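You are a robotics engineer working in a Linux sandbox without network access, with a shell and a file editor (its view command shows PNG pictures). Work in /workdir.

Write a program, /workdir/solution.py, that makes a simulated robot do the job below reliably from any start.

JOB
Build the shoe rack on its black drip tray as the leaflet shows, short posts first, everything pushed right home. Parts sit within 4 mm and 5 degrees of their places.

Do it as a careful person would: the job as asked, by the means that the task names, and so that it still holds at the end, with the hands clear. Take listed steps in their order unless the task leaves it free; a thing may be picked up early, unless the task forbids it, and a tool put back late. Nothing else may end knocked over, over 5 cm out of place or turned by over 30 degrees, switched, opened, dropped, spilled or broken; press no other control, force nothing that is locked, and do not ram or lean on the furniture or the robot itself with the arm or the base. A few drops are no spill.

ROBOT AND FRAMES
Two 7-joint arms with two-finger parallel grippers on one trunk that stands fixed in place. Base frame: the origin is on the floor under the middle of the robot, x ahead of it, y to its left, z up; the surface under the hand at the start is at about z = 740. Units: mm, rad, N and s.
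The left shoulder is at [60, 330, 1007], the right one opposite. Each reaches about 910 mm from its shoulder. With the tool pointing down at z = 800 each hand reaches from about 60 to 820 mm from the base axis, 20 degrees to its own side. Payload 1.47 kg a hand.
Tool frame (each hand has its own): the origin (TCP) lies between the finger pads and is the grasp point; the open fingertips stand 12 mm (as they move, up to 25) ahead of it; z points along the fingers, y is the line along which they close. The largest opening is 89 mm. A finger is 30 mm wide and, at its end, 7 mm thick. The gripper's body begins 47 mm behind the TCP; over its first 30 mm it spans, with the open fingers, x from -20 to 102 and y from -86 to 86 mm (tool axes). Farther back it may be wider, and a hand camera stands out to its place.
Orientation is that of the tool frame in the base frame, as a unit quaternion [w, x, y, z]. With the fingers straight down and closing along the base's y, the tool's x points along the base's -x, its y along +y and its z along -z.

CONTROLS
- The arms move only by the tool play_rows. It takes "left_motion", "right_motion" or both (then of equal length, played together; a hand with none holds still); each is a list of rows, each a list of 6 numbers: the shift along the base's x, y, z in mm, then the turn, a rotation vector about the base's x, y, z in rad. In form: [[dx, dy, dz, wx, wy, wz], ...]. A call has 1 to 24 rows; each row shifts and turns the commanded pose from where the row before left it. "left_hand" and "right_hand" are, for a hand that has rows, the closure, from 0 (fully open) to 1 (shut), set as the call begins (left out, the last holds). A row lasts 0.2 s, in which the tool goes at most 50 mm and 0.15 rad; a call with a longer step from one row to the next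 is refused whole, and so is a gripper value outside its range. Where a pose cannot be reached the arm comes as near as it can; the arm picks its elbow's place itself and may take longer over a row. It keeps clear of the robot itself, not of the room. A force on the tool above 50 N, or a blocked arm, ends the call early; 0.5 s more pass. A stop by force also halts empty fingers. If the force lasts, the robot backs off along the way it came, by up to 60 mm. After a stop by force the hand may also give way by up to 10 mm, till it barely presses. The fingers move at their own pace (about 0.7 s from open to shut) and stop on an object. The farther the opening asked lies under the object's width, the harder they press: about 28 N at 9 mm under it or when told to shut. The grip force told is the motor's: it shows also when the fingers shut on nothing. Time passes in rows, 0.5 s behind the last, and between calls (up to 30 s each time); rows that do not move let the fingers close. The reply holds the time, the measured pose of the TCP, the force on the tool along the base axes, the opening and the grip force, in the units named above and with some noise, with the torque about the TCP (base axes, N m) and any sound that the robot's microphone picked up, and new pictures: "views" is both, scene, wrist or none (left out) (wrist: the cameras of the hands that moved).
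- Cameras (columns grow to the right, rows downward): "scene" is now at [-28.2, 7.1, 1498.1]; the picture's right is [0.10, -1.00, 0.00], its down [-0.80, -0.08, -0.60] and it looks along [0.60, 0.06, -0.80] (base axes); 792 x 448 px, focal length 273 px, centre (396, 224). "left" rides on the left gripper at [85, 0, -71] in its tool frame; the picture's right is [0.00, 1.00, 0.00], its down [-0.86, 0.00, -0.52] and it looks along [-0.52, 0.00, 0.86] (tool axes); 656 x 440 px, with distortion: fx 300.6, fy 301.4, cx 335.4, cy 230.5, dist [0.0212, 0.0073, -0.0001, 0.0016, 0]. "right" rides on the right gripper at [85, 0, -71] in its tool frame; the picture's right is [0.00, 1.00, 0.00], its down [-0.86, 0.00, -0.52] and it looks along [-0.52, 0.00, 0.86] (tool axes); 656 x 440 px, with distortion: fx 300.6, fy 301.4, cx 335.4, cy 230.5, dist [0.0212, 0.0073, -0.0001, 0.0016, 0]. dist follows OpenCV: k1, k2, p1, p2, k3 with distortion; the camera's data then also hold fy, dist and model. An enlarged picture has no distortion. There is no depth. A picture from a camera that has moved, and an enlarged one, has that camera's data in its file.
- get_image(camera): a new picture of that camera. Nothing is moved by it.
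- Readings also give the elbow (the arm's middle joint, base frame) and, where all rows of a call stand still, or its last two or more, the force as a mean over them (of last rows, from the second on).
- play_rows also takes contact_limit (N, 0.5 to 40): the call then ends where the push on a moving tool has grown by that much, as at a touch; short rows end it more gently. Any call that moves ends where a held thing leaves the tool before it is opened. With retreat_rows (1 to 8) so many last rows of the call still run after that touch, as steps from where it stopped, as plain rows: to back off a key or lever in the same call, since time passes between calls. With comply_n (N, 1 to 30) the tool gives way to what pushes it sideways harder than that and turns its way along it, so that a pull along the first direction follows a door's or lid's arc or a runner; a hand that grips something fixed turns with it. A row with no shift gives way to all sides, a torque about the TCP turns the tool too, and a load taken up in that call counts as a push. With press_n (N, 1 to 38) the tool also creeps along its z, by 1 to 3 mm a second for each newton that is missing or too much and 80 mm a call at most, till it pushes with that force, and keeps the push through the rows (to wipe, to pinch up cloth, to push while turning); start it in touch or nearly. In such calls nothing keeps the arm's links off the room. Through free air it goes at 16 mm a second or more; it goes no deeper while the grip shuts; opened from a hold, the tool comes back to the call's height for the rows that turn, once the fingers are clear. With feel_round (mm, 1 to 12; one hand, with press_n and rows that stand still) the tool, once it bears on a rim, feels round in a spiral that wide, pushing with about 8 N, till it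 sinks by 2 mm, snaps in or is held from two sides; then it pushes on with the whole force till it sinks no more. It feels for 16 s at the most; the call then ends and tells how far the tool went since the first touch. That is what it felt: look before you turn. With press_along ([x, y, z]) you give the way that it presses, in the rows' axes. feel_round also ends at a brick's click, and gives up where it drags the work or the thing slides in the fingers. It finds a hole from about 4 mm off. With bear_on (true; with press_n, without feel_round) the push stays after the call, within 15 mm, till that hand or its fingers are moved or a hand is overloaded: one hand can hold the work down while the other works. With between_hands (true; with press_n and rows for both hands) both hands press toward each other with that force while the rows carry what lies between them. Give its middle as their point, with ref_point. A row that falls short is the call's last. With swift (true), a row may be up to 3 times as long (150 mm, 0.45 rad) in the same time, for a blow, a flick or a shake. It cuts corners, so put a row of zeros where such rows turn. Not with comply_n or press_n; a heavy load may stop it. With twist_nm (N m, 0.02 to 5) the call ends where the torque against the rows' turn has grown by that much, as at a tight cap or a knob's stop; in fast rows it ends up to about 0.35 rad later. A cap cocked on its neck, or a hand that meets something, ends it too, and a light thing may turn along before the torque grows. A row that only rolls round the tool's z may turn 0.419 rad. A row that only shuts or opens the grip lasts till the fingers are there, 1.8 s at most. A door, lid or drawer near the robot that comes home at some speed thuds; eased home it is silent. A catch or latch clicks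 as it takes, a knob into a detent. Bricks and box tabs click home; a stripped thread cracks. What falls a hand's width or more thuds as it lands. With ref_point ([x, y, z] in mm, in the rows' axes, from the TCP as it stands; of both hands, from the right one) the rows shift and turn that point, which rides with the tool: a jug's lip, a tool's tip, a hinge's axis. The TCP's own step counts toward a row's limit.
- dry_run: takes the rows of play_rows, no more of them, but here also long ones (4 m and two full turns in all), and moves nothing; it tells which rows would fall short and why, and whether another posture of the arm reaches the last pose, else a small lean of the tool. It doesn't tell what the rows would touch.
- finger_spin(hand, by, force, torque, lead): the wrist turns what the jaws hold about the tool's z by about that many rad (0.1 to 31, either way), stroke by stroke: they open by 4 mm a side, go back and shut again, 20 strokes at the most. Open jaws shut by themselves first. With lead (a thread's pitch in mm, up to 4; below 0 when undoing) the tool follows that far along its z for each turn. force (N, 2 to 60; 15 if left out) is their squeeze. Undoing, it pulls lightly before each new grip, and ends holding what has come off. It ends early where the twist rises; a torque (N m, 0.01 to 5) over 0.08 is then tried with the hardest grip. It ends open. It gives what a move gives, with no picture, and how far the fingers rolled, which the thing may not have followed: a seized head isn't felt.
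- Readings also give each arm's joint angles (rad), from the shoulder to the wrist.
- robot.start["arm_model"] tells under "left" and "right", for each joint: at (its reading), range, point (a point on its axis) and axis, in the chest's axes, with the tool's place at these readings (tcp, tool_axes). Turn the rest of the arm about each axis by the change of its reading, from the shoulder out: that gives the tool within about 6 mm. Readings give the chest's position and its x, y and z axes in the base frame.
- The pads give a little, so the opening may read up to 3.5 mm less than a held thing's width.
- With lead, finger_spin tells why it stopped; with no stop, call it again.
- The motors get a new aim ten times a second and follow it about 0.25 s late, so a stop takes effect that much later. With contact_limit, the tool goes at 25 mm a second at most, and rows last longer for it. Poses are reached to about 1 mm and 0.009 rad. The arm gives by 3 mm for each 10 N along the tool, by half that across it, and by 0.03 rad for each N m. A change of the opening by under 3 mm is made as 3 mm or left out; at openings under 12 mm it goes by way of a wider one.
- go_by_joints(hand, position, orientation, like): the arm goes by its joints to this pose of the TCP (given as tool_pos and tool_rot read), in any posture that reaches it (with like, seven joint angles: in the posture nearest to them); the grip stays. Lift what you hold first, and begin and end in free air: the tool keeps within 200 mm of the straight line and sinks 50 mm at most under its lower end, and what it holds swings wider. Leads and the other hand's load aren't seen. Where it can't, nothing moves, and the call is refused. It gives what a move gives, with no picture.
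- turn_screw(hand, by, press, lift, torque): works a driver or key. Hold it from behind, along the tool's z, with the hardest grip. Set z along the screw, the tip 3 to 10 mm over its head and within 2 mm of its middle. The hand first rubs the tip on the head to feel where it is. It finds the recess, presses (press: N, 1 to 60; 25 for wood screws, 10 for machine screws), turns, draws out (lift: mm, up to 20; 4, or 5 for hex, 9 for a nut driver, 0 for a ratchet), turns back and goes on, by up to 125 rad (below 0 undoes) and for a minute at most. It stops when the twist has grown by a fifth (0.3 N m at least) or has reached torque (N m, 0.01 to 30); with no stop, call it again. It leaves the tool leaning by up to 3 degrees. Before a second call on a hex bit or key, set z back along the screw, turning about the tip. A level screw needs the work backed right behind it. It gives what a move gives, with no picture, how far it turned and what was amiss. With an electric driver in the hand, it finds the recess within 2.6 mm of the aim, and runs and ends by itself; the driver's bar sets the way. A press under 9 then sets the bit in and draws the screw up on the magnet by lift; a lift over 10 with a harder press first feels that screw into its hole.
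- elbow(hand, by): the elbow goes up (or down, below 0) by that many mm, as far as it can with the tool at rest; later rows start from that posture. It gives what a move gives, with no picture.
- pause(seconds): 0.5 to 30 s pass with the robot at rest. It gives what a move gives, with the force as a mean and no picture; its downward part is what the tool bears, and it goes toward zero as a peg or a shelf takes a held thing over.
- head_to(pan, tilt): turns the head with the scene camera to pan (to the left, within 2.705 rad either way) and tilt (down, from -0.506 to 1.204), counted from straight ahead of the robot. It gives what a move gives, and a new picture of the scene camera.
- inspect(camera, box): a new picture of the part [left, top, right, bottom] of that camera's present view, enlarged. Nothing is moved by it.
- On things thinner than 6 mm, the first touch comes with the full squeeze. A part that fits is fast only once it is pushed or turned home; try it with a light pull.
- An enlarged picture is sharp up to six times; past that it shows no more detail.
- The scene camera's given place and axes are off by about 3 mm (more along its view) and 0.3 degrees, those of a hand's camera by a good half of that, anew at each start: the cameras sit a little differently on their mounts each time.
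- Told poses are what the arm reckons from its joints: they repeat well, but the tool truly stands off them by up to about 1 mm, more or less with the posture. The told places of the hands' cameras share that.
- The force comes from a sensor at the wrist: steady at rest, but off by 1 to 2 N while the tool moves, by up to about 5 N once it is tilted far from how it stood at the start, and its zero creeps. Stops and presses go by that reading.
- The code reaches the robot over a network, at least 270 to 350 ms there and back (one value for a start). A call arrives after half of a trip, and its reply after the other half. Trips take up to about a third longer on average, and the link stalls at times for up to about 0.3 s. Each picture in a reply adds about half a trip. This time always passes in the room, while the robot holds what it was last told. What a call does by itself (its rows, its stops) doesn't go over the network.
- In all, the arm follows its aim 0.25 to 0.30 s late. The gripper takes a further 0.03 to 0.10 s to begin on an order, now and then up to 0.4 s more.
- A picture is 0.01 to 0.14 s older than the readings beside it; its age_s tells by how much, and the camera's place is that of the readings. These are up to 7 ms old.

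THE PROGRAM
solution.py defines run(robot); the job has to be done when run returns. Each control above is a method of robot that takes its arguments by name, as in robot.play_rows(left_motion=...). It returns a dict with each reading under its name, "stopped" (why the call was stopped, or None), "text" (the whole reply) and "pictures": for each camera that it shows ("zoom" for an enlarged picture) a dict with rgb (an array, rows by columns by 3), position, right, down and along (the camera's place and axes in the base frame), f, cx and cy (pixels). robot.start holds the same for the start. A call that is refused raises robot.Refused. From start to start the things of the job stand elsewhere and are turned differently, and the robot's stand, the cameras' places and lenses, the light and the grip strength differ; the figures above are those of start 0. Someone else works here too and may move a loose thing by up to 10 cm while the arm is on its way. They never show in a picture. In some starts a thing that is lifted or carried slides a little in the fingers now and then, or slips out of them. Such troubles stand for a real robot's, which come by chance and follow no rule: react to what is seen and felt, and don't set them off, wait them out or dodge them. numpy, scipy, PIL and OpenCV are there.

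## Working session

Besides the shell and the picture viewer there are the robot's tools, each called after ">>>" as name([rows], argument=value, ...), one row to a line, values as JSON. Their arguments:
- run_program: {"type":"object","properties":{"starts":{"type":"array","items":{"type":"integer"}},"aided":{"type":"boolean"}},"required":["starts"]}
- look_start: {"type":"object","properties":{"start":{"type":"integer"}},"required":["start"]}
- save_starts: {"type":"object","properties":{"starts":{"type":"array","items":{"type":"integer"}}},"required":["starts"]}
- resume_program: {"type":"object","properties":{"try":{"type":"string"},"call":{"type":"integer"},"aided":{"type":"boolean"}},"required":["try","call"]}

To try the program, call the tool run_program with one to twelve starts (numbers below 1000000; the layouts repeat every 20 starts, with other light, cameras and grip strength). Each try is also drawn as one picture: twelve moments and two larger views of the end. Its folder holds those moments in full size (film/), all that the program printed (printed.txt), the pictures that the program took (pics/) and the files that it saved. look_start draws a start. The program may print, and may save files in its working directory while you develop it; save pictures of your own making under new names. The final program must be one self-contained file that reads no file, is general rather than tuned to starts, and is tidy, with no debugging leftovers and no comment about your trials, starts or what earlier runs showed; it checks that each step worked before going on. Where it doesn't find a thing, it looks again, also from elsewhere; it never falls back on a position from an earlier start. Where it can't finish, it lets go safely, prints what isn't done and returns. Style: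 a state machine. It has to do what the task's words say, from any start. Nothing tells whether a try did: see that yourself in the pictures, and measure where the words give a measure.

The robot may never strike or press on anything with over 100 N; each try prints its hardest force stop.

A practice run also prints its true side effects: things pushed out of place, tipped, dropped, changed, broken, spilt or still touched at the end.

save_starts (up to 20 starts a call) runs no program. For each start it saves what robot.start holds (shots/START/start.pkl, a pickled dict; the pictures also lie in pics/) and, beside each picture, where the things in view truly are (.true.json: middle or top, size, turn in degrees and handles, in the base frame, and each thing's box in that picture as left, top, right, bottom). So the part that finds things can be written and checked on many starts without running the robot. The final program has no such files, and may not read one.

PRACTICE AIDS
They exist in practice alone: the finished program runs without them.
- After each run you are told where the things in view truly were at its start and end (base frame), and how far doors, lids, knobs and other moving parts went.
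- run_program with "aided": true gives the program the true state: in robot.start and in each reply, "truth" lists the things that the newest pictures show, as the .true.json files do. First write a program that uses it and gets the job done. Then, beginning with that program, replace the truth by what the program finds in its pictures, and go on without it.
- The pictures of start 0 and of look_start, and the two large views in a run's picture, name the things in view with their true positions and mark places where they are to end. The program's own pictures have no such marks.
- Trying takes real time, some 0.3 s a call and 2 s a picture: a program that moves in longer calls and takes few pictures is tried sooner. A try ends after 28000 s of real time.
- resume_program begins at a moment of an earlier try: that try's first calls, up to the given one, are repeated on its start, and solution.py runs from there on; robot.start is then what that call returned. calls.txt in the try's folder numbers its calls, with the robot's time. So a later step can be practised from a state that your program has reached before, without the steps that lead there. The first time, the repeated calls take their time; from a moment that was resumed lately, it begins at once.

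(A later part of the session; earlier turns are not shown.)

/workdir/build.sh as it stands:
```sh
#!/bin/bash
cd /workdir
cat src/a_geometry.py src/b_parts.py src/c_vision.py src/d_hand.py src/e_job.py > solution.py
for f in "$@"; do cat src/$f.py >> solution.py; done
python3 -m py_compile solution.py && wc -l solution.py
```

```bash
cd /workdir; cp -r src old/src_018; ./build.sh z_dev; cat src/a_geometry.py src/b_parts.py
```

```text
1434 solution.py
"""Builds the two-tier shoe rack on its drip tray, in the leaflet's order.

The wrist cameras map the table and are calibrated on the tray's sockets. A state machine then
takes one part after another: plan, fetch, aim, seat, check. Units: mm, degrees, N.

A pose is the six numbers x, y, z, heading, tilt, roll. With no angles the fingers point down and
the camera is on the far side; tilt swings the fingers toward the heading, and roll turns the tool
about the heading. A solid is an upright prism over a rounded box: x, y, yaw, half length, half
width, corner radius, top.
"""
import contextlib
import copy
import enum
import functools
import itertools
from collections import Counter, namedtuple
from dataclasses import dataclass

import cv2
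import numpy as np
from scipy.optimize import least_squares, linear_sum_assignment
from scipy.spatial.transform import Rotation

TABLE = 740.0
UP = np.array([0.0, 0.0, 1.0])
RISE = np.array([0.0, 0.0, 1.0, 0.0, 0.0, 0.0])
FINGERS_DOWN = np.diag([1.0, -1.0, -1.0])
FULL_OPENING = 89.0


class Trouble(Exception):
    """A step did not work out."""


class Unseen(Trouble):
    """A mark could not be seen where it was expected."""


# ---------------------------------------------------------------------------------- geometry

def unit(vectors):
    return vectors / np.linalg.norm(vectors, axis=-1, keepdims=True)


def wrap(angle):
    return (angle + 180) % 360 - 180


def yawed(points, yaw):
    return Rotation.from_euler("z", yaw, degrees=True).apply(np.array(points, float))


def attitude(poses):
    """Rotation matrices of the tool for one pose or a list of poses."""
    angles = np.asarray(poses, float)[..., [3, 5, 4]] * [1, 1, -1]
    return Rotation.from_euler("ZXY", angles, degrees=True).as_matrix() @ FINGERS_DOWN


def pose_of(position, matrix):
    heading, roll, nod = Rotation.from_matrix(matrix @ FINGERS_DOWN).as_euler("ZXY", degrees=True)
    return np.array([*position, heading, -nod, roll])


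def at_height(pose, z):
    return pose + (z - pose[2]) * RISE


def carried(balls, poses):
    """Where balls (x, y, z, radius in the tool frame) are at each of the poses."""
    centres = poses[:, None, :3] + balls[:, :3] @ attitude(poses).transpose(0, 2, 1)
    return np.dstack([centres, np.broadcast_to(balls[:, 3], centres.shape[:2])])


def box_balls(low, high, spacing):
    """Small balls that cover the faces of a box."""
    lines = [np.linspace(a, b, int(np.ceil((b - a) / spacing)) + 1) for a, b in zip(low, high)]
    return [(*point, spacing / 8) for point in itertools.product(*lines)
            if any(value in ends for value, ends in zip(point, zip(low, high)))]


def beside(points, solids):
    """Horizontal distance of each point from each solid, below zero inside."""
    dx, dy = points[..., 0, None] - solids[:, 0], points[..., 1, None] - solids[:, 1]
    cos, sin = np.cos(np.radians(solids[:, 2])), np.sin(np.radians(solids[:, 2]))
    along = np.maximum(np.abs(dx * cos + dy * sin) - solids[:, 3], 0)
    across = np.maximum(np.abs(dy * cos - dx * sin) - solids[:, 4], 0)
    return np.hypot(along, across) - solids[:, 5]


def clearance(balls, solids):
    """The smallest gap between the balls and the solids."""
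    aside = np.maximum(beside(balls, solids), 0)
    above = np.maximum(balls[..., 2, None] - solids[:, 6], 0)
    return (np.hypot(aside, above) - balls[..., 3, None]).min()


def lift_needed(balls, solids, margin):
    """How far the balls must rise to pass over the solids with this margin."""
    reach = balls[..., 3, None] + margin
    aside = np.maximum(beside(balls, solids), 0)
    lift = solids[:, 6] + np.sqrt(np.maximum(reach**2 - aside**2, 0)) - balls[..., 2, None]
    return lift.max(where=aside < reach, initial=-np.inf)


def crossing(rays, z):
    """The point nearest to the rays (origin, direction); at height z where they leave that open."""
    pulls = [(np.eye(3) - np.outer(way, way), origin) for origin, way in rays]
    pulls.append((0.002 * np.outer(UP, UP), z * UP))
    return np.linalg.solve(sum(pull for pull, _ in pulls), sum(pull @ to for pull, to in pulls))


# ---------------------------------------------------------------------------------- parts

# Edges that a camera can pin down: points, the directions in which it gets brighter there, and
# the colour channels that show them best.
Pattern = namedtuple("Pattern", "points brighter channels")
Mark = namedtuple("Mark", "point yaw pattern")
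# How a part lies in the fingers, and a way to turn the hand round the part that leaves it so.
Hold = namedtuple("Hold", "flip tilt offset")
Spin = namedtuple("Spin", "turn roll")


def circles(*edges):
    """Flat concentric edges, each a radius and +1 if it is brighter outside, else -1."""
    outward = np.array([yawed([1, 0, 0], yaw) for yaw in np.arange(0, 360, 7.5)])
    return Pattern(np.vstack([radius * outward for radius, _ in edges]),
                   np.vstack([sign * outward for _, sign in edges]), [2])


def tube_end():
    """The outline of the black cap of a lying tube: against the steel, at its face and its sides."""
    edges = [(-3.8, 8 * np.sin(a), 8 * np.cos(a), -1, 0) for a in np.linspace(-0.9, 0.9, 28)]
    edges += [(0.3, y, 0, 1, 0) for y in np.linspace(-5.5, 5.5, 16)]
    edges += [(x, side * y, 0, out, side * 0.9) for side in (-1, 1)
              for x, y, out in np.linspace((-3.2, 7.9, -0.1), (-0.8, 7.2, 0.6), 10)]
    edges = np.array(edges)
    return Pattern(edges[:, :3], unit(np.c_[edges[:, 3:], 0 * edges[:, 0]]), [0, 1, 2])


RING = circles((10.25, 1), (12.5, -1))
CAP = circles((6.5, -1))
TUBE_END = tube_end()


class Thing:
    """Something that stands level at a place. Its shape and marks are in its own frame."""

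    name = ""
    shape = ()          # x, y, half length, half width, corner radius, top
    own_marks = ()

    def __init__(self, middle, yaw=0.0):
        self.middle = np.array(middle, float)
        self.yaw = float(yaw)

    def at(self, points):
        return self.middle + yawed(points, self.yaw)

    def solids(self):
        return np.array([(*self.at((x, y, 0))[:2], self.yaw, *size, self.middle[2] + top)
                         for x, y, *size, top in self.shape])

    def marks(self):
        return [Mark(self.at(m.point), self.yaw + m.yaw, m.pattern) for m in self.own_marks]

    def distance(self, other):
        """How far its marks lie from those of the other at the most."""
        return max(np.linalg.norm(a.point - b.point) for a, b in zip(self.marks(), other.marks()))

    def follow(self, expected, seen):
        """Shifts and turns this thing as the points have moved; returns the worst misfit."""
        old, new = (np.array(points)[:, :2] @ [1, 1j] for points in (expected, seen))
        turn = np.angle(np.vdot(old - old.mean(), new - new.mean())) if len(old) > 1 else 0.0
        moved = (np.append(old, self.middle[:2] @ [1, 1j]) - old.mean()) * np.exp(1j * turn)
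        moved += new.mean()
        self.middle[:2] = moved[-1].real, moved[-1].imag
        self.yaw += np.degrees(turn)
        return np.abs(moved[:-1] - new).max()


class Tray(Thing):
    name = "tray"
    measured = False    # from close by
    corners = ((98, -160), (98, 160), (-98, -160), (-98, 160))
    shape = ((0, 0, 105, 167, 15, 14), *((x, y, 0, 0, 12.5, 28) for x, y in corners))
    own_marks = tuple(Mark((x, y, 28), 0, RING) for x, y in corners)


class Holder(Thing):
    """The wooden bar in which the posts stand."""

    name = "post holder"
    shape = ((0, 0, 184, 21, 1, 28),)

    def posts(self, kind):
        """A post of this kind in each hole."""
        return [kind(self.at((44.5 * (hole - 3.5), 0, kind.half_height))) for hole in range(8)]


class Part(Thing):
    """A thing that the fingers take across its own y."""

    width = 16          # between the pads
    opening = 28        # of the fingers as they come and go
    half_height = 0     # from its middle to its underside
    push = 14           # that sends it home
    proud = 5.5         # if the hand stays this much too high, the part has not gone in
    slants = (-0.2, 0.2)    # of the views that show whether it is home
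    tip_height = 0      # of the lowest corner of the fingertips over its middle
    grip_line = 0       # own y of the middle between the pads
    holds = ()
    spins = (Spin(0, 0),)
    balls = ()

    def stance(self, hold, spin):
        """The pose of the tool that has this part in this hold."""
        pose = np.array([0, 0, 0, self.yaw + hold.flip + spin.turn, hold.tilt, spin.roll], float)
        tilt = np.radians(hold.tilt)
        depth = self.tip_height + 16.5 * np.cos(tilt) + 16 * abs(np.sin(tilt))
        grip = attitude(pose * [0, 0, 0, 1, 0, 1]) @ [hold.offset, 0, -depth]
        pose[:3] = self.at((0, self.grip_line, 0)) + grip - 8 * attitude(pose)[:, 2]
        return pose

    def load(self, pose):
        """Its balls in the frame of the tool that holds it at this pose."""
        balls = np.array(self.balls, float)
        balls[:, :3] = (self.at(balls[:, :3]) - pose[:3]) @ attitude(pose)
        return balls


class Post(Part):
    proud = 11
    holds = tuple(Hold(0, tilt, 0) for tilt in (0, 12, 22, 32, 42))
    spins = tuple(Spin(turn, 0) for turn in range(0, 360, 15))


class ShortPost(Post):
    name = "short post"
    half_height, tip_height = 35, -1
    shape = ((0, 0, 0, 0, 8, 35),)
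    own_marks = (Mark((0, 0, 35), 0, CAP),)
    balls = tuple((0, 0, z, 8) for z in np.linspace(-27, 27, 7))


class LongPost(Post):
    name = "long post"
    half_height, tip_height = 75, 28
    shape = ((0, 0, 0, 0, 8, 75),)
    own_marks = (Mark((0, 0, 75), 0, CAP),)
    balls = tuple((0, 0, z, 8) for z in np.linspace(-67, 67, 15))


class Rail(Part):
    """Its cradles face its own y. The fingers take it across the web and one cradle."""

    name = "side rail"
    width, opening, half_height, tip_height, grip_line = 26, 33, 22, -12, 9
    shape = ((0, 0, 88, 3, 1, 14), *((x, 0, 0, 0, 12.5, 22) for x in (-98, 98)),
             *((x, 12, 10.5, 9, 1, 14) for x in (-60, 0, 60)))
    own_marks = tuple(Mark((x, 0, 22), 0, RING) for x in (-98, 98))
    holds = tuple(Hold(flip, tilt, offset) for flip in (0, 180) for tilt in (-12, 0, 12, 25, 37)
                  for offset in (0, -60, 60) if tilt < 30 or offset >= 0)
    balls = (*((x, 0, z, 13) for x in (-98, 98) for z in (-10, 10)),
             *((x, 6, 0, 17) for x in range(-75, 76, 15)))


class Sleeve(Part):
    """The end of a rail, by which the top tier can be drawn upright."""

    name = "sleeve"
    width, opening, half_height, tip_height = 25, 42, 22, -2
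    shape = ((0, 0, 0, 0, 12.5, 22),)
    own_marks = (Mark((0, 0, 22), 0, RING),)
    holds = Post.holds
    spins = tuple(Spin(turn, roll) for turn in (0, 180) for roll in (0, -12, 12))


class Tube(Part):
    name = "shelf tube"
    opening, half_height, push, slants, tip_height = 34, 8, 5, (0,), -9
    shape = ((0, 0, 154, 7, 1, 8),)
    own_marks = (Mark((-155, 0, 0), 180, TUBE_END), Mark((155, 0, 0), 0, TUBE_END))
    holds = tuple(Hold(0, tilt, offset) for tilt in (0, 12, 25, 37) for offset in (0, -40))
    spins = tuple(Spin(turn, roll) for turn in (0, 180) for roll in (0, -12, 12, -24, 24, -36, 36))
    balls = tuple((x, 0, 0, 8) for x in np.linspace(-147, 147, 31))

    def swung(self, pose, shift, lift, dip):
        """Where the tool goes to shift this tube along itself, lift it and dip its front end."""
        turn = Rotation.from_rotvec(yawed((0, dip, 0), self.yaw), degrees=True).as_matrix()
        position = self.at((shift, 0, lift)) + turn @ (pose[:3] - self.middle)
        return pose_of(position, turn @ attitude(pose))


class Slot(namedtuple("Slot", "label kind place yaw seats sways")):
    """A part's place in the tray's frame, and the marks of what carries it there.

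    The joints have play, so seats that stand on the long posts may sway off their places.
    """

    def part(self, tray):
        return self.kind(tray.at(self.place), tray.yaw + self.yaw)

    def marks(self, tray):
        return [Mark(tray.at(m.point), 0, m.pattern) for m in self.seats]

    def entry(self, tray, seen):
        """Where the part has to go in, given where its seats are seen (None if not), and how much
        too close together they stand along it."""
        part, places = self.part(tray), np.array([mark.point for mark in self.marks(tray)])
        drifts = np.array([seen[k ^ 1] - places[k ^ 1] if point is None else point - places[k]
                           for k, point in enumerate(seen)])
        if self.kind is Tube:
            far = 0.5 + self.place[0] / 196
            places, drifts = ((1 - far) * both[::2] + far * both[1::2] for both in (places, drifts))
        part.follow(places, places + drifts)
        return part, yawed(drifts[0] - drifts[-1], -part.yaw)[0]


def leaflet():
    """The slots in the order of the leaflet's steps; within a step the far ones come first."""
    for tier, post, foot, rim in (("lower", ShortPost, 4, 28), ("upper", LongPost, 78, 98)):
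        top, sways = foot + 2 * post.half_height, post is LongPost
        for x, y in Tray.corners:
            label = f"{'far' if x > 0 else 'near'} {'left' if y > 0 else 'right'} {post.name}"
            socket = Mark((x, y, rim), 0, RING)
            yield Slot(label, post, (x, y, foot + post.half_height), 0, [socket], False)
        for side, y, yaw in (("right", -160, 0), ("left", 160, 180)):
            caps = [Mark((x, y, top), 0, CAP) for x in (-98, 98)]
            yield Slot(f"{tier} {side} rail", Rail, (0, y, top + 2), yaw, caps, sways)
        sleeves = [Mark((x, y, top + 24), 0, RING) for y in (-160, 160) for x in (-98, 98)]
        for row, x in (("far", 60), ("middle", 0), ("near", -60)):
            yield Slot(f"{tier} {row} tube", Tube, (x, 0, top + 6), 90, sleeves, sways)
```

```bash
cd /workdir; cat src/c_vision.py src/z_dev.py
```

```text
# ---------------------------------------------------------------------------------- vision

class Picture:
    def __init__(self, data):
        self.rgb = data["rgb"].astype(np.float32)
        self.eye = np.array(data["position"], float)
        self.axes = np.array([data["right"], data["down"], data["along"]], float)
        self.focal = np.array([data["f"], data.get("fy", data["f"])])
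        self.centre = np.array([data["cx"], data["cy"]])
        self.distortion = np.zeros(5) if data.get("dist") is None else data["dist"]

    def pixels(self, points):
        local = (points - self.eye) @ self.axes.T
        depth = np.maximum(local[..., 2], 1)
        x, y = np.clip(local[..., 0] / depth, -2, 2), np.clip(local[..., 1] / depth, -2, 2)
        k1, k2, p1, p2, k3 = self.distortion
        r2 = x * x + y * y
        gain = 1 + r2 * (k1 + r2 * (k2 + r2 * k3))
        bent = np.stack([x * gain + 2 * p1 * x * y + p2 * (r2 + 2 * x * x),
                         y * gain + 2 * p2 * x * y + p1 * (r2 + 2 * y * y)], -1)
        return (self.centre - 0.5 + self.focal * bent).astype(np.float32)

    def sample(self, image, points):
        """What an image of this picture's size shows at a grid of points; NaN outside it."""
        return cv2.remap(image, self.pixels(points), None, cv2.INTER_LINEAR, borderValue=np.nan)

    def find(self, mark, search, step=0.2):
        """Where the mark lies in its level plane, by a vote of its edges; None if nowhere."""
        line = np.arange(-search - 24, search + 24 + step / 2, step)
        grid = mark.point + np.stack(np.meshgrid(line, line, 0), -1)[:, :, 0]
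        flat = self.sample(self.rgb[..., mark.pattern.channels].max(-1), grid)
        slope_y, slope_x = np.nan_to_num(np.gradient(
            np.log(cv2.GaussianBlur(flat, (0, 0), 0.3 / step) + 20), step))
        sight = mark.point - self.eye
        points = yawed(mark.pattern.points, mark.yaw)
        points = (points - np.outer(points[:, 2], sight / sight[2])) / step + len(line) // 2
        half = round(search / step)
        votes = np.zeros((2 * half + 1, 2 * half + 1), np.float32)
        for point, (x, y, _) in zip(points, yawed(mark.pattern.brighter, mark.yaw)):
            slope = sum(share * cv2.getRectSubPix(image, votes.shape, point[:2])
                        for share, image in ((x, slope_x), (y, slope_y)))
            votes += slope / (np.abs(slope) + 0.15) / len(points)
        self.score = votes.max()
        if votes.max() < 0.5:
            return None
        _, blobs = cv2.connectedComponents((votes > 0.8 * votes.max()).astype(np.uint8))
        weights = (votes - 0.8 * votes.max()) * (blobs == blobs.flat[votes.argmax()])
        row, column = (np.indices(votes.shape) * weights).sum((1, 2)) / weights.sum()
        return mark.point + step * np.array([column - half, row - half, 0])


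class Survey:
    """Maps of the table from several pictures: a place is filled if no picture sees through it."""

    CELL = 2.0
    GRID = np.stack(np.meshgrid(np.arange(160, 1000, CELL), np.arange(-750, 900, CELL), 0,
                                indexing="ij"), -1)[:, :, 0].astype(np.float32)
    FINGER_ROW = 270

    def __init__(self, pictures):
        self.views = [(picture, self.channels(picture)) for picture in pictures]
        bare = cv2.medianBlur((self.hull("grey", TABLE + 4) < 0.3).astype(np.uint8), 5)
        self.free = self.CELL * cv2.distanceTransform(bare, cv2.DIST_L2, 3)
        inner = (self.free > 15).astype(np.uint8)
        if not inner.any():
            raise Trouble("the table is not to be seen")
        self.table = cv2.fillConvexPoly(inner, cv2.convexHull(cv2.findNonZero(inner)), 1) > 0
        self.left_edge = self.GRID[self.table][:, 1].max() + 15

    def channels(self, picture):
        """How far each pixel is from the table's yellow, and how black, blue or wooden."""
        rgb = cv2.GaussianBlur(picture.rgb, (0, 0), 0.7)
        rgb[self.FINGER_ROW:] = np.nan
        red, green, blue = np.moveaxis(rgb, -1, 0)
        total = red + green + blue + 30
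        yellow = ((red + green) / 2 - blue) / total
        table = yellow > 0.8 * np.nanpercentile(yellow, 93)
        grey = np.clip(1 - yellow / max(np.median(yellow[table]), 0.15), 0, 1)
        dark = np.clip(2 - 2 * red / np.median(red[table]), 0, 1)
        blueness = np.clip(5 * (blue - red) / total, 0, 1)
        channels = {"grey": grey, "blue": blueness, "black": grey * dark * (1 - blueness**2),
                    "wood": np.clip(1.5 - 4 * np.abs(grey - 0.45), 0, 1) * (1 - dark)}
        return {name: image.astype(np.float32) for name, image in channels.items()}

    def layers(self, channel, z):
        return np.array([picture.sample(channels[channel], self.GRID + z * UP)
                         for picture, channels in self.views])

    def hull(self, channel, z):
        return np.nan_to_num(np.fmin.reduce(self.layers(channel, z)), nan=1.0)

    def mean(self, channel, z):
        layers = self.layers(channel, z)
        return np.nansum(layers, 0) / np.maximum(np.isfinite(layers).sum(0, np.float32), 1)

    def narrow(self, plan, width):
        """Keeps what is narrower than this on a map."""
        disc = cv2.getStructuringElement(cv2.MORPH_ELLIPSE, (round(width / self.CELL) | 1,) * 2)
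        return cv2.morphologyEx(plan, cv2.MORPH_TOPHAT, disc)

    def room(self, points):
        """How far the bare table reaches round all of these points."""
        cells = np.round((points[:, :2] - self.GRID[0, 0, :2]) / self.CELL).astype(int)
        return self.free[tuple(np.clip(cells, 0, np.array(self.free.shape) - 1).T)].min()

    def match(self, kind, z, plan, yaws, least):
        """Yields things of this kind whose outline stands out on the map, the clearest first."""
        span = max(abs(x) + length + width + radius
                   for x, _, length, width, radius, _ in kind.shape) + 14
        line = np.arange(-(span // self.CELL), span // self.CELL + 1) * self.CELL
        patch = np.stack(np.meshgrid(line, line, indexing="ij"), -1)
        best, best_yaw = np.zeros_like(plan), np.zeros_like(plan)
        for yaw in yaws:
            gap = beside(patch, kind((0, 0, 0), yaw).solids()).min(-1)
            inside, around = (gap < -0.5) * 1.0, ((gap > 2) & (gap < 12)) * 1.0
            score = cv2.filter2D(plan, -1, inside / inside.sum() - around / around.sum())
            best_yaw[score > best] = yaw
            best = np.maximum(best, score)
        while best.max() > least:
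            cell = np.unravel_index(best.argmax(), best.shape)
            thing = kind(self.GRID[cell] + z * UP, best_yaw[cell])
            thing.score = best.max()
            best[beside(self.GRID, thing.solids()).min(-1) < 18] = 0
            yield thing

    def tray(self):
        plan = self.mean("black", TABLE + 10)
        return next(self.match(Tray, TABLE, plan, np.arange(-90, 90, 2), 0.4), None)

    def holder(self):
        plan = self.narrow(self.mean("wood", TABLE + 28), 80)
        return next(self.match(Holder, TABLE, plan, np.arange(-90, 90, 2), 0.3), None)

    def rails(self):
        blue = self.mean("blue", TABLE + 22) > 0.3
        plan = self.narrow(self.hull("grey", TABLE + 22), 60) * blue * self.table
        return self.match(Rail, TABLE + 22, plan, np.arange(0, 360, 3), 0.48)

    def tubes(self):
        blue = cv2.dilate(self.hull("blue", TABLE + 22), np.ones((7, 7))) > 0.3
        grey = np.ma.median(np.ma.masked_invalid(self.layers("grey", TABLE + 20)), 0).filled(1)
        plan = self.narrow(grey, 60) * ~blue * self.table
        return self.match(Tube, TABLE + 20, plan, np.arange(-90, 90, 1.5), 0.38)




# ======================================================================= dev logging
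import pickle, traceback, time
LOG = open("log.txt", "w")
def log(*a):
    print(*a, file=LOG, flush=True)
TRUTH = {}
CLOCK = [0.0]
def r1(v): return np.round(np.array(v, float), 1).tolist()
_call = Hand.call
def call(self, control, **a):
    r = _call(self, control, **a)
    CLOCK[0] = r.get("clock", CLOCK[0])
    for t in r.get("truth", None) or []:
        TRUTH[t["name"]] = t
    TRUTH["_last"] = r.get("truth", None) or []
    NCALL[0] += 1
    NPIC[0] += len(r.get("pictures") or {})
    TRACE.append(dict(n=NCALL[0], control=control, hand=self.name, clock=CLOCK[0], pose=self.pose, gap=self.opening, load=self.load is not None, state=STATE[0], truth=r.get("truth"),
                      joints=self.reading[self.name + "_joint angles"], elbow=self.reading[self.name + "_elbow"], force=r.get(self.name + "_force"), grip=r.get(self.name + "_gripper_force")))
    odd = [l for l in r.get("text", "").split("\n") if l and not l.startswith(("left_", "right_", "clock", "chest", "head", "stopped in")) and "joints allow" not in l]
    if odd and control not in ("inspect", "get_image"): log(f"    #{NCALL[0]} TEXT", *[l[:200] for l in odd], self.reading[self.name + "_joint angles"])
    if control == "elbow": log(f"    #{NCALL[0]} elbow {a['by']:.0f}: {TRACE[-2]['elbow']} -> {TRACE[-1]['elbow']} moved {r1(TRACE[-1]['pose'] - TRACE[-2]['pose'])} {CLOCK[0] - TRACE[-2]['clock']:.1f}s")
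    if r.get("stopped") or {"contact_limit", "press_n"} & a.keys():
        opts = {k: v for k, v in a.items() if "motion" not in k and k != "press_along"}
        log(f"    #{NCALL[0]} {control} {opts} -> z {self.pose[2]:.1f} xy {r1(self.pose[:2])} F {r.get(self.name+'_force')} T {r.get(self.name+'_torque')} gap {self.opening} stop={r.get('stopped')}", f"rows {len(a.get(self.name + '_motion', []))}")
    return r
NCALL = [0]; NPIC = [0]; TRACE = []; STATE = ['']
Hand.call = call
_sight = Hand.sight
def sight(self, mark, work, solids, *a, **k):
    eye, point = _sight(self, mark, work, solids, *a, **k)
    d = eye - point
    log(f"    #{NCALL[0]} sight {r1(point)} off {r1((point - mark.point)[:2])} slant {np.round(d[:2] / d[2], 2).tolist()} h {d[2]:.0f} score {SCORE[0]:.2f} tilt {self.pose[4]:.0f} pic {NPIC[0]}")
    return eye, point
Hand.sight = sight
SCORE = [0]
_find = Picture.find
def find(self, mark, search, **k):
    p = _find(self, mark, search, **k)
    SCORE[0] = self.score
    if p is None: log(f"    #{NCALL[0]} not found {r1(mark.point)} score {self.score:.2f}")
    return p
Picture.find = find
def near_truth(thing):
    c = [t for t in TRUTH.get("_last", []) if thing.name.split()[-1] in t["name"]]
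    if not c: return None
    t = min(c, key=lambda t: np.linalg.norm(np.array(t["centre"]) - thing.middle))
    return t["name"], r1(np.array(t["centre"]) - thing.middle), t.get("yaw"), {k: v for k, v in t.items() if k in ("tilt", "lean")}
import io, zlib, base64
ROBOT = [None]
SNAPS = {}
def freeze(o, memo):
    if o is ROBOT[0]: return ("robot",)
    if id(o) in memo: return ("ref", memo[id(o)])
    if isinstance(o, type): return ("cls", o.__name__)
    if o is RING or o is CAP or o is TUBE_END: return ("cls", "RING" if o is RING else "CAP" if o is CAP else "TUBE_END")
    if isinstance(o, tuple) and hasattr(o, "_fields"): return ("nt", type(o).__name__, [freeze(x, memo) for x in o])
    if isinstance(o, (list, tuple)): return (type(o).__name__, [freeze(x, memo) for x in o])
    if isinstance(o, dict): return (type(o).__name__ if type(o) is Counter else "dict", [(freeze(k, memo), freeze(v, memo)) for k, v in o.items() if k not in ("pictures", "truth", "arm_model")])
    if type(o).__module__ == Thing.__module__ and hasattr(o, "__dict__") and not isinstance(o, enum.Enum):
        memo[id(o)] = n = len(memo)
        d = {k: v for k, v in vars(o).items() if k not in ("views", "fit")}
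        if isinstance(o, Picture): d["rgb"] = o.rgb[:, :, :0]
        if isinstance(o, Survey): d["free"] = np.minimum(o.free, 60).astype(np.uint8) // 4 * 4
        return ("obj", n, type(o).__name__, {k: freeze(v, memo) for k, v in d.items()})
    return ("raw", o)
def thaw(f, memo):
    k = f[0]
    if k == "robot": return ROBOT[0]
    if k == "ref": return memo[f[1]]
    if k == "cls": return globals()[f[1]]
    if k == "nt": return globals()[f[1]](*[thaw(x, memo) for x in f[2]])
    if k in ("list", "tuple"): return {"list": list, "tuple": tuple}[k](thaw(x, memo) for x in f[1])
    if k in ("dict", "Counter"): return {"dict": dict, "Counter": Counter}[k]({thaw(a, memo): thaw(b, memo) for a, b in f[1]})
    if k == "obj":
        memo[f[1]] = o = object.__new__(globals()[f[2]])
        for a, b in f[3].items(): setattr(o, a, thaw(b, memo))
        return o
    return f[1]
def snapshot(B, name):
    SNAPS[NCALL[0], name] = base64.b64encode(zlib.compress(pickle.dumps(freeze(B, {})))).decode()
    if name in ("plan", "survey", "finish", "straighten"): dump()
def dump():
    pickle.dump(TRACE, open("trace.pkl", "wb")); pickle.dump(SNAPS, open("snaps.pkl", "wb"))
def wrap_state(name):
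    f = getattr(Builder, name)
    def g(self):
        log(f"[{CLOCK[0]:.0f}s #{NCALL[0]}] {name}")
        STATE[0] = name
        snapshot(self, name)
        try:
            s = f(self)
        except Trouble as e:
            log("  TROUBLE", e)
            raise
        m = self.move
        if name == "survey":
            log("  tray", r1(self.tray.middle), self.tray.yaw, "holder", r1(self.holder.middle), self.holder.yaw, "edge", self.map.left_edge)
            for p in self.loose:
                if not isinstance(p, Post): log("  ", p.name, r1(p.middle), p.yaw, round(float(p.score), 2))
        if name == "calibrate":
            for h in self.hands:
                if hasattr(h, "fit"): log("  cal", h.name, np.round(h.fit.x * [1, 1, 1, 1e3, 1e3, 1e3, 1, 1, 1], 2).tolist(), "max", np.abs(h.fit.fun).max().round(1))
        if name == "count_posts":
            log("  posts", [(p.name, r1(p.middle[:2])) for p in self.loose if isinstance(p, Post)])
        if name == "plan" and m is not None and s is State.FETCH:
            log("  move", m.slot and m.slot.label, m.hand.name, m.hold, r1(m.part.middle), round(m.part.yaw), m.take, "->", r1(m.goal.middle), m.put, round(m.cost, 1))
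        if name == "fetch":
            log("  part was", r1(m.part.middle), round(m.part.yaw, 1), "gap", m.hand.opening)
        if name == "aim":
            log("  tray", r1(self.tray.middle), round(self.tray.yaw, 2), "goal", r1(m.goal.middle))
        if name == "check":
            log("  truth", near_truth(m.goal))
        return s
    setattr(Builder, name, g)
for _s in State:
    if _s is not State.DONE: wrap_state(_s.value)
_loc = Hand.locate
def locate(self, mark, *a):
    p = _loc(self, mark, *a); log("  >>    check", np.round(p - mark.point, 1)); return p
Hand.locate = locate
def wrap_insert(name):
    f = getattr(Builder, name)
    def g(self, place, spin):
        pose = place.stance(self.move.hold, spin)
        log(" ", name, "at", r1(pose), "shift", r1(yawed(place.middle - self.move.goal.middle, -self.tray.yaw)[:2]), "yaw", round(wrap(place.yaw - self.move.goal.yaw), 1), "pinch", round(self.move.pinch, 1))
        ok = f(self, place, spin)
        log("  height", round(self.move.hand.pose[2] - pose[2], 1), "pose off", r1(wrap(self.move.hand.pose - pose)))
        return ok
    setattr(Builder, name, g)
wrap_insert("set_down"); wrap_insert("lay_in")
_print = print
def print(*a, **k):
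    if k.get("file") is None:
        log("  >>", *a)
        if "in place" in str(a[0]) or "check" in str(a[0])[:9] and len(a) > 1: return
    _print(*a, **k)
RESUME = None
def run(robot):
    ROBOT[0] = robot
    try:
        if RESUME is None:
            Builder(robot).run()
        else:
            NCALL[0], name, blob = RESUME
            B = thaw(pickle.loads(zlib.decompress(base64.b64decode(blob))), {})
            for h in B.hands: h.reading.update({k: v for k, v in robot.start.items() if k != "pictures"})
            B.run(State(name))
    except Exception:
        log(traceback.format_exc()); _print(traceback.format_exc()[-900:])
    dump()
    _print("clock", CLOCK[0], "calls", NCALL[0])
```

```bash
cd /workdir; cat src/d_hand.py
```

```text
# ---------------------------------------------------------------------------------- hands

@functools.cache
def gripper_balls(opening):
    """The gripper with its camera, in the tool frame."""
    pad, tip = opening / 2, 24.5 - 12.5 * (max(opening - 20, 0) / 69) ** 2
    link = np.linspace((pad + 11, tip - 45), (min(pad + 44, 78), -50), 6)
    finger = np.array([*box_balls((-15, pad + 1, tip - 15), (15, pad + 7, tip - 1), 8),
                       *box_balls((-15, pad + 1, tip - 50), (15, pad + 13, tip - 15), 12),
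                       *((x, y, z, 10) for x in (-8, 8) for y, z in (*link, (link[-1, 0], -66)))])
    return np.array([*finger, *finger * [1, -1, 1, 1],
                     *box_balls((-23, -52, -77), (23, 52, -48), 13),
                     *box_balls((-53, -20, -110), (-30, 20, -73), 13),
                     *box_balls((70, -16, -97), (108, 16, -58), 13),
                     *((0, y, z, 38) for y in (-20, 20) for z in (-95, -125)),
                     *((0, 0, z, 50) for z in (-160, -200, -240))])


class Linkage:
    """An arm's joints at some angles. The arm follows a row with the least turn of them."""

    def __init__(self, start, name, angles):
        model = start["arm_model"][name]
        self.angles, self.axes = np.array(model["at"]), np.array(model["axis"])
        self.points = np.vstack([model["point"], model["tcp"]]) + start["chest position"]
        self.limits = np.array(model["range"]).T
        self.turn(angles - self.angles)

    @property
    def elbow(self):
        return self.points[3]

    def turn(self, turns):
        self.angles = self.angles + turns
        self.points, self.axes = self.points.copy(), self.axes.copy()
        for joint, angle in enumerate(turns):
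            turn, pivot = cv2.Rodrigues(angle * self.axes[joint])[0], self.points[joint]
            self.points[joint:] = pivot + (self.points[joint:] - pivot) @ turn.T
            self.axes[joint:] = self.axes[joint:] @ turn.T

    def jacobian(self):
        return np.hstack([np.cross(self.axes, self.points[7] - self.points[:7]), self.axes]).T

    def swivelled(self, way):
        """Yields the arm with its elbow ever higher (way 1) or lower (-1) and the tool at rest."""
        arm = copy.copy(self)
        for _ in range(12):
            idle = np.linalg.svd(arm.jacobian())[2][-1]
            climb = idle[:2] @ np.cross(arm.axes[:2], arm.elbow - arm.points[1])[:, 2]
            if abs(climb) < 6 + 4 * way:
                return
            arm.turn(0.16 * way * np.sign(climb) * idle)
            yield copy.copy(arm)

    def unease(self, rows, wall, solids):
        """How near the rows bring the arm to its limits, to lined-up joints and to the room."""
        arm, angles, forearm = copy.copy(self), [], []
        for row in rows:
            arm.turn(np.linalg.pinv(arm.jacobian()) @ row)
            angles.append(arm.angles)
            axis = arm.axes[4] * np.sign(arm.axes[4] @ (arm.elbow - arm.points[4]))
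            forearm += [(*(arm.points[4] + step * axis), 50) for step in (85, 170, 255, 340)]
        least, most, forearm = np.min(angles, 0), np.max(angles, 0), np.array(forearm)
        play = np.delete(np.minimum(least - self.limits[0], self.limits[1] - most), 3)
        excess = [*(1 - play / 0.4), 1 - least[1] / 0.6, 0.6 - least[5],
                  (forearm[:, 1].max() + 45 - wall) / 20, 2 - clearance(forearm, solids) / 20]
        return (np.maximum(excess, 0) ** 2).sum()


class Hand:
    """One arm with its gripper and wrist camera."""

    STRETCH, FOLD = 649, 185            # how far the wrist can be from the shoulder
    TWIST = (-170, 115)                 # of the left hand from straight out; the right mirrors it
    REST = [-1.85, 1.0, 2.25, 1.9, -0.8, 1.9, 0.3]
    MARGIN = 18

    def __init__(self, robot, name):
        self.robot, self.name = robot, name
        self.side = 1 if name == "left" else -1
        self.reading = dict(robot.start)
        self.shoulder = np.add(robot.start["chest position"], (60, 330 * self.side, 0))
        self.home = np.array([400, 480 * self.side, 1120, 0, 10, 0], float)
        self.wall = 690                 # y that no part of the arm is to pass
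        self.missed = []                # places that the wrist failed to reach
        self.at_home = False
        self.load = None                # balls of the held part in the tool frame
        self.camera = Picture(robot.start["pictures"][name])
        self.mount = (self.camera.eye - self.pose[:3]) @ attitude(self.pose)
        self.view_axes = self.camera.axes @ attitude(self.pose)
        self.mount_error = None         # shift and rotation vector in the tool frame

    @property
    def pose(self):
        w, x, y, z = self.reading[f"{self.name}_tool_rot"]
        matrix = Rotation.from_quat([x, y, z, w]).as_matrix()
        return self.unwound(pose_of(self.reading[f"{self.name}_tool_pos"], matrix))

    @property
    def opening(self):
        return self.reading[f"{self.name}_finger_gap"]

    # What the arm can reach, and the room that it takes.

    def azimuth(self, poses):
        offset = poses[..., :2] - self.shoulder[:2]
        return np.degrees(np.arctan2(offset[..., 1], offset[..., 0]))

    def twist(self, poses):
        middle = np.mean(self.TWIST)
        return middle + wrap(self.side * (poses[..., 3] - self.azimuth(poses)) - middle)

    def unwound(self, pose):
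        """The same pose, with the heading that lies within the wrist's range."""
        return np.array([*pose[:3], self.azimuth(pose) + self.side * self.twist(pose), *pose[4:]])

    def wrist(self, poses):
        along = attitude(poses)[:, :, 2]
        flange = poses[:, :3] - 247 * along
        back = self.shoulder - flange
        return flange + 76 * unit(back - along * (back * along).sum(1, keepdims=True))

    def spare(self, poses):
        """How much farther out and how much farther in the wrist could go."""
        offset = self.wrist(poses) - self.shoulder
        from_base = np.hypot(np.hypot(offset[:, 0], offset[:, 1]), np.maximum(offset[:, 2], 0))
        return self.STRETCH - np.linalg.norm(offset, axis=1), from_base - self.FOLD

    def strain(self, poses):
        """How awkward each pose is for the arm; infinite if out of reach."""
        (outward, inward), twist, wrist = self.spare(poses), self.twist(poses), self.wrist(poses)
        ahead = wrist[:, 0] - self.shoulder[0] - 70
        strain = sum(np.maximum(60 - room, 0) / 30 for room in (outward, inward + 10, ahead))
        strain += ((twist - np.mean(self.TWIST) / 2) / 120) ** 2
        strain += sum(3 * (np.linalg.norm(wrist - place, axis=1) < 50) for place in self.missed)
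        rooms = (outward - 12, inward, ahead, twist - self.TWIST[0], self.TWIST[1] - twist)
        return np.where(np.min(rooms, 0) > 0, strain, np.inf)

    def tool_balls(self):
        balls = gripper_balls(round(self.opening))
        return balls if self.load is None else np.vstack([balls, self.load])

    def body(self, poses, balls):
        """The tool's balls at each pose, with the wrist and the lowest that the forearm can lie."""
        wrist = self.wrist(poses)
        back = unit(self.shoulder - wrist)
        arm = [np.c_[wrist + step * back, np.full(len(poses), 68)] for step in (0, 60, 120, 180)]
        return np.hstack([carried(balls, poses), np.stack(arm, 1)])

    def overhang(self, body):
        """How far a body reaches past the wall at each of its poses."""
        return (body[..., 1] + body[..., 3]).max(-1) - self.wall

    # Moving.

    def call(self, control, **arguments):
        try:
            reply = getattr(self.robot, control)(**arguments)
        except self.robot.Refused as refusal:
            raise Trouble(f"{control} was refused: {refusal}") from refusal
        self.reading.update(reply)
        return reply

    def play(self, rows, **options):
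        """Plays rows; returns whether they ended early at a touch that was allowed for."""
        self.at_home = False
        for first in range(0, len(rows), 24):
            motion = np.array(rows[first:first + 24], float).tolist()
            stopped = self.call("play_rows", **{f"{self.name}_motion": motion}, **options)["stopped"]
            if self.load is not None and self.opening < 10:
                self.load = None
                raise Trouble("the part slipped out of the fingers")
            if stopped and not options.keys() & {"contact_limit", "press_n"}:
                raise Trouble(f"the {self.name} arm was stopped: {stopped}")
            if stopped:
                return True
        return False

    def rows_through(self, path, pace=1.0):
        """Rows that lead through the poses, starting and ending gently."""
        path = np.vstack([self.pose, path])
        path[:, 3] = np.unwrap(path[:, 3], period=360)
        steps = np.abs(np.diff(path, axis=0)) / pace
        lengths = np.maximum(np.linalg.norm(steps[:, :3], axis=1) / 34, steps[:, 3:].sum(1) / 5.8)
        marks = np.r_[0, np.cumsum(lengths)]
        share = np.linspace(0, 1, int(marks[-1]) + 2)
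        eased = (share - 0.4 * np.sin(2 * np.pi * share) / (2 * np.pi)) * marks[-1]
        poses = np.array([np.interp(eased, marks, column) for column in path.T]).T
        turns = attitude(poses[1:]) @ attitude(poses[:-1]).transpose(0, 2, 1)
        return np.hstack([np.diff(poses[:, :3], axis=0), Rotation.from_matrix(turns).as_rotvec()])

    def glide(self, path):
        self.play(self.rows_through(path))

    def steer(self, path, onward, solids):
        """Glides along the path with the elbow set for it and for what follows; in legs if need be."""
        rows = self.rows_through([*path, *onward])
        arm = Linkage(self.robot.start, self.name, self.reading[f"{self.name}_joint angles"])
        options = [(arm.unease(rows, self.wall, solids), 0.0)]
        for way in (1, -1) if options[0][0] > 0.25 else ():
            options += [(other.unease(rows, self.wall, solids) + 0.04 * step,
                         other.elbow[2] - arm.elbow[2])
                        for step, other in enumerate(arm.swivelled(way), 2)]
        unease, by = min(options)
        if unease > 0.8 and len(rows) > 12 and len(path) > 4:
            self.steer(path[:len(path) // 2], [], solids)
            self.steer(path[len(path) // 2:], onward, solids)
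        else:
            if abs(by) > 3:
                self.call("elbow", hand=self.name, by=float(by))
            self.glide(path)

    def travel(self, goal, solids):
        """Goes up, round the shoulder and over everything, to the goal or to just above it."""
        start, goal = self.pose, self.unwound(goal)
        path = np.linspace(start, goal, 16)
        angle = np.radians(np.linspace(*self.azimuth(path[[0, -1]]), len(path)))
        outward = np.c_[np.cos(angle), np.sin(angle)]
        radius = np.linspace(*np.hypot(*(path[[0, -1], :2] - self.shoulder[:2]).T), len(path))
        dodge = np.zeros((len(path), 2))
        for _ in range(3):
            path[:, :2] = self.shoulder[:2] + radius[:, None] * outward - dodge
            balls = self.body(path, self.tool_balls())
            level = max(pose[2] + lift_needed(b, solids, self.MARGIN) for pose, b in zip(path, balls))
            path[:, 2] = np.maximum(np.linspace(start[2], goal[2], len(path)), level)
            far, near = self.spare(path[1:-1])
            radius[1:-1] += np.maximum(-near, 0) - np.maximum(12 - far, 0)
            dodge[1:-1, 1] += np.maximum(self.overhang(balls[1:-1]), 0)
        if path[0, 2] > start[2] + 3:
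            self.glide(path[:1])
        self.steer(path[1:], [goal], solids)
        if np.linalg.norm(self.pose[:3] - path[-1, :3]) > 15:
            self.missed.extend(self.wrist(path[-1:]))
            raise Trouble(f"the {self.name} arm fell short of its goal")

    def line_up(self, goal, solids):
        """Comes to rest exactly above the goal."""
        self.travel(goal, solids)
        above = at_height(goal, self.pose[2])
        self.glide([above])
        if np.linalg.norm(self.pose[:2] - goal[:2]) > 2:
            self.missed.extend(self.wrist(above[None]))
            raise Trouble(f"the {self.name} arm does not get above its goal")

    def ease(self, goal, limit=2.5):
        """Goes slowly to the pose or till it touches; returns whether it touched."""
        return self.play(self.rows_through([goal], pace=0.3), contact_limit=limit)

    def lower(self, z, limit=2.5):
        return self.ease(at_height(self.pose, z), limit)

    def step_over(self, goal):
        """Takes the held part's weight off its seat, shifts it to the goal and lowers it there."""
        start = self.pose + 3 * RISE
        self.glide([start])
        self.glide([at_height(goal, start[2])])
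        self.lower(goal[2] - 1)

    def press(self, force, circle=None, **options):
        """Pushes straight down, at will going round a small circle and back to its middle."""
        path = [yawed((circle, 0, 0), yaw) for yaw in range(0, 405, 45)] if circle is not None else []
        steps = np.diff([(0, 0, 0), *path, *[(0, 0, 0)] * 3], axis=0)
        self.play(np.hstack([steps, 0 * steps]), press_n=force, press_along=[0, 0, -1], **options)

    def open_to(self, opening):
        self.play([[0] * 6], **{f"{self.name}_hand": 1 - opening / FULL_OPENING})

    def rise(self, solids):
        """Goes straight up till the hand is clear, and opens it wide if it is empty."""
        balls = self.tool_balls()
        if self.load is None:
            balls = np.vstack([balls, gripper_balls(FULL_OPENING)])
        lift = lift_needed(self.body(self.pose[None], balls), solids, self.MARGIN)
        if lift > 1:
            self.glide([self.pose + lift * RISE])
        if self.load is None and self.opening < FULL_OPENING - 5:
            self.open_to(FULL_OPENING)

    def go_home(self, solids=None):
        """Parks the arm in its usual posture, by way of rows when the solids are known."""
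        if self.at_home:
            return
        if solids is not None:
            self.rise(solids)
            self.travel(self.home, solids)
        x, y, z, w = Rotation.from_matrix(attitude(self.home)).as_quat().tolist()
        self.call("go_by_joints", hand=self.name, position=self.home[:3].tolist(),
                  orientation=[w, x, y, z], like=self.REST)
        self.at_home = True

    # Looking.

    def free_sights(self):
        """Directions in the tool frame in which the camera looks past the fingers and their load."""
        grid = itertools.product(np.linspace(-0.72, 0.72, 25), np.linspace(-0.48, 0.48, 17), [1])
        sights = unit(np.array(list(grid)) @ self.view_axes)
        balls = self.tool_balls() - (*self.mount, 0)
        balls = balls[balls[:, :3] @ self.view_axes[2] > 35]
        apart = np.linalg.norm(sights[:, None] - unit(balls[:, :3]), axis=2)
        return sights[(apart > (balls[:, 3] + 3) / np.linalg.norm(balls[:, :3], axis=1) + 0.12).all(1)]

    def viewpoint(self, point, work, solids, slant, leeway):
        """A pose with a free, steep view of the point; with leeway its angles may leave the work's."""
        sights, distances = self.free_sights(), np.arange(135, 440, 25)
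        choices = [work[3:]]
        if leeway:
            choices += [(work[3] + turn, tilt, 0) for turn in range(-135, 181, 45) for tilt in (15, 30)]
        options = []
        for angles in choices:
            turn = attitude([0, 0, 0, *angles])
            rays = -sights @ turn.T
            costs = (4 * np.linalg.norm(rays[:, :2] / np.maximum(rays[:, 2:], 0.1) - slant, axis=1)
                     + 2 * np.linalg.norm(sights - self.view_axes[2], axis=1)
                     + np.abs(angles - work[3:]) @ [1 / 120, 1 / 50, 1 / 50])
            for index in np.argsort(costs)[:60]:
                options += [(costs[index] + distance / 150, *rays[index],
                             *(point + distance * rays[index] - turn @ self.mount), *angles)
                            for distance in distances]
        costs, rays, poses = np.split(np.array(options), [1, 4], axis=1)
        costs = costs[:, 0] + self.strain(poses) / 3
        for index in np.argsort(costs)[:np.isfinite(costs).sum()]:
            ray = np.c_[point + np.outer(np.arange(30, 200, 10), rays[index]), np.zeros(17)]
            if clearance(ray, solids) > 9:
                body = self.body(poses[[index]], self.tool_balls())
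                if self.overhang(body) < 0 and clearance(body, solids) > self.MARGIN + 3:
                    return poses[index]
        raise Unseen(f"the {self.name} camera has no free view of {np.round(point)}")

    def corrected(self, data):
        picture = Picture(data)
        if self.mount_error is not None:
            turn = attitude(self.pose)
            picture.eye += turn @ self.mount_error[:3]
            picture.axes = Rotation.from_rotvec(turn @ self.mount_error[3:]).apply(picture.axes)
        return picture

    def picture(self):
        return self.corrected(self.call("get_image", camera=self.name)["pictures"][self.name])

    def close_up(self, point, work, solids, slant=(0, 0), span=50, leeway=True):
        """Moves the camera over the point and takes an enlarged picture of its surroundings."""
        self.travel(self.viewpoint(point, work, solids, slant, leeway), solids)
        local = self.view_axes @ ((point - self.pose[:3]) @ attitude(self.pose) - self.mount)
        size = np.array(self.camera.rgb.shape[1::-1])
        half = size * np.clip(self.camera.focal[0] * span / local[2] / size[1], 0.09, 0.5)
        centre = self.camera.centre + self.camera.focal * local[:2] / local[2]
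        centre = np.clip(centre, half, size - half)
        box = np.r_[centre - half, centre + half].round().astype(int).tolist()
        return self.corrected(self.call("inspect", camera=self.name, box=box)["pictures"]["zoom"])

    def sight(self, mark, work, solids, slant=(0, 0), leeway=True):
        """Finds the mark, from another side if need be; returns the camera's place and the mark's."""
        for aside, search in (((0, 0), 14), ((-0.1, -0.1 * self.side), 22)):
            picture = self.close_up(mark.point, work, solids, np.add(slant, aside), search + 32,
                                    leeway)
            point = picture.find(mark, search)
            if point is not None:
                return picture.eye, point
        raise Unseen(f"nothing is to be seen where expected at {np.round(mark.point)}")

    def locate(self, mark, work, solids, slants):
        """Where the mark is, and how high, by views from these slants."""
        sights = [self.sight(mark, work, solids, yawed((slant, 0, 0), mark.yaw)[:2])
                  for slant in slants]
        return crossing([(eye, unit(seen - eye)) for eye, seen in sights], mark.point[2])

    def calibrate(self, mark, solids):
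        """Finds how the camera really sits on the hand, from views of one mark from many sides."""
        views = []
        for twist, tilt, slant in ((0, 30, 0), (70, 25, 0), (70, 8, 0.3), (0, 8, -0.3),
                                   (-70, 30, -0.3), (-70, 8, 0), (-140, 8, 0)):
            work = np.array([*mark.point, self.azimuth(mark.point) + self.side * twist, tilt, 0])
            eye, point = self.sight(mark, work, solids, yawed((slant, 0, 0), work[3])[:2], False)
            views.append((attitude(self.pose), eye, point))
            mark = mark._replace(point=point)

        def misfit(guess):
            error, target = guess[:6], mark.point + guess[6:]
            misses = []
            for turn, eye, point in views:
                ray = unit(Rotation.from_rotvec(turn @ error[3:]).apply(point - eye))
                misses.append(np.cross(target - eye - turn @ error[:3], ray) / 0.15)
            return np.r_[np.ravel(misses), error / np.repeat([1.2, 0.002], 3), guess[8] / 0.7]

        fit = least_squares(misfit, np.zeros(9), x_scale="jac")
        self.fit = fit
        if np.abs(fit.fun).max() > 10:
            raise Trouble(f"the {self.name} camera's views of the tray disagree")
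        self.mount_error = fit.x[:6]
```

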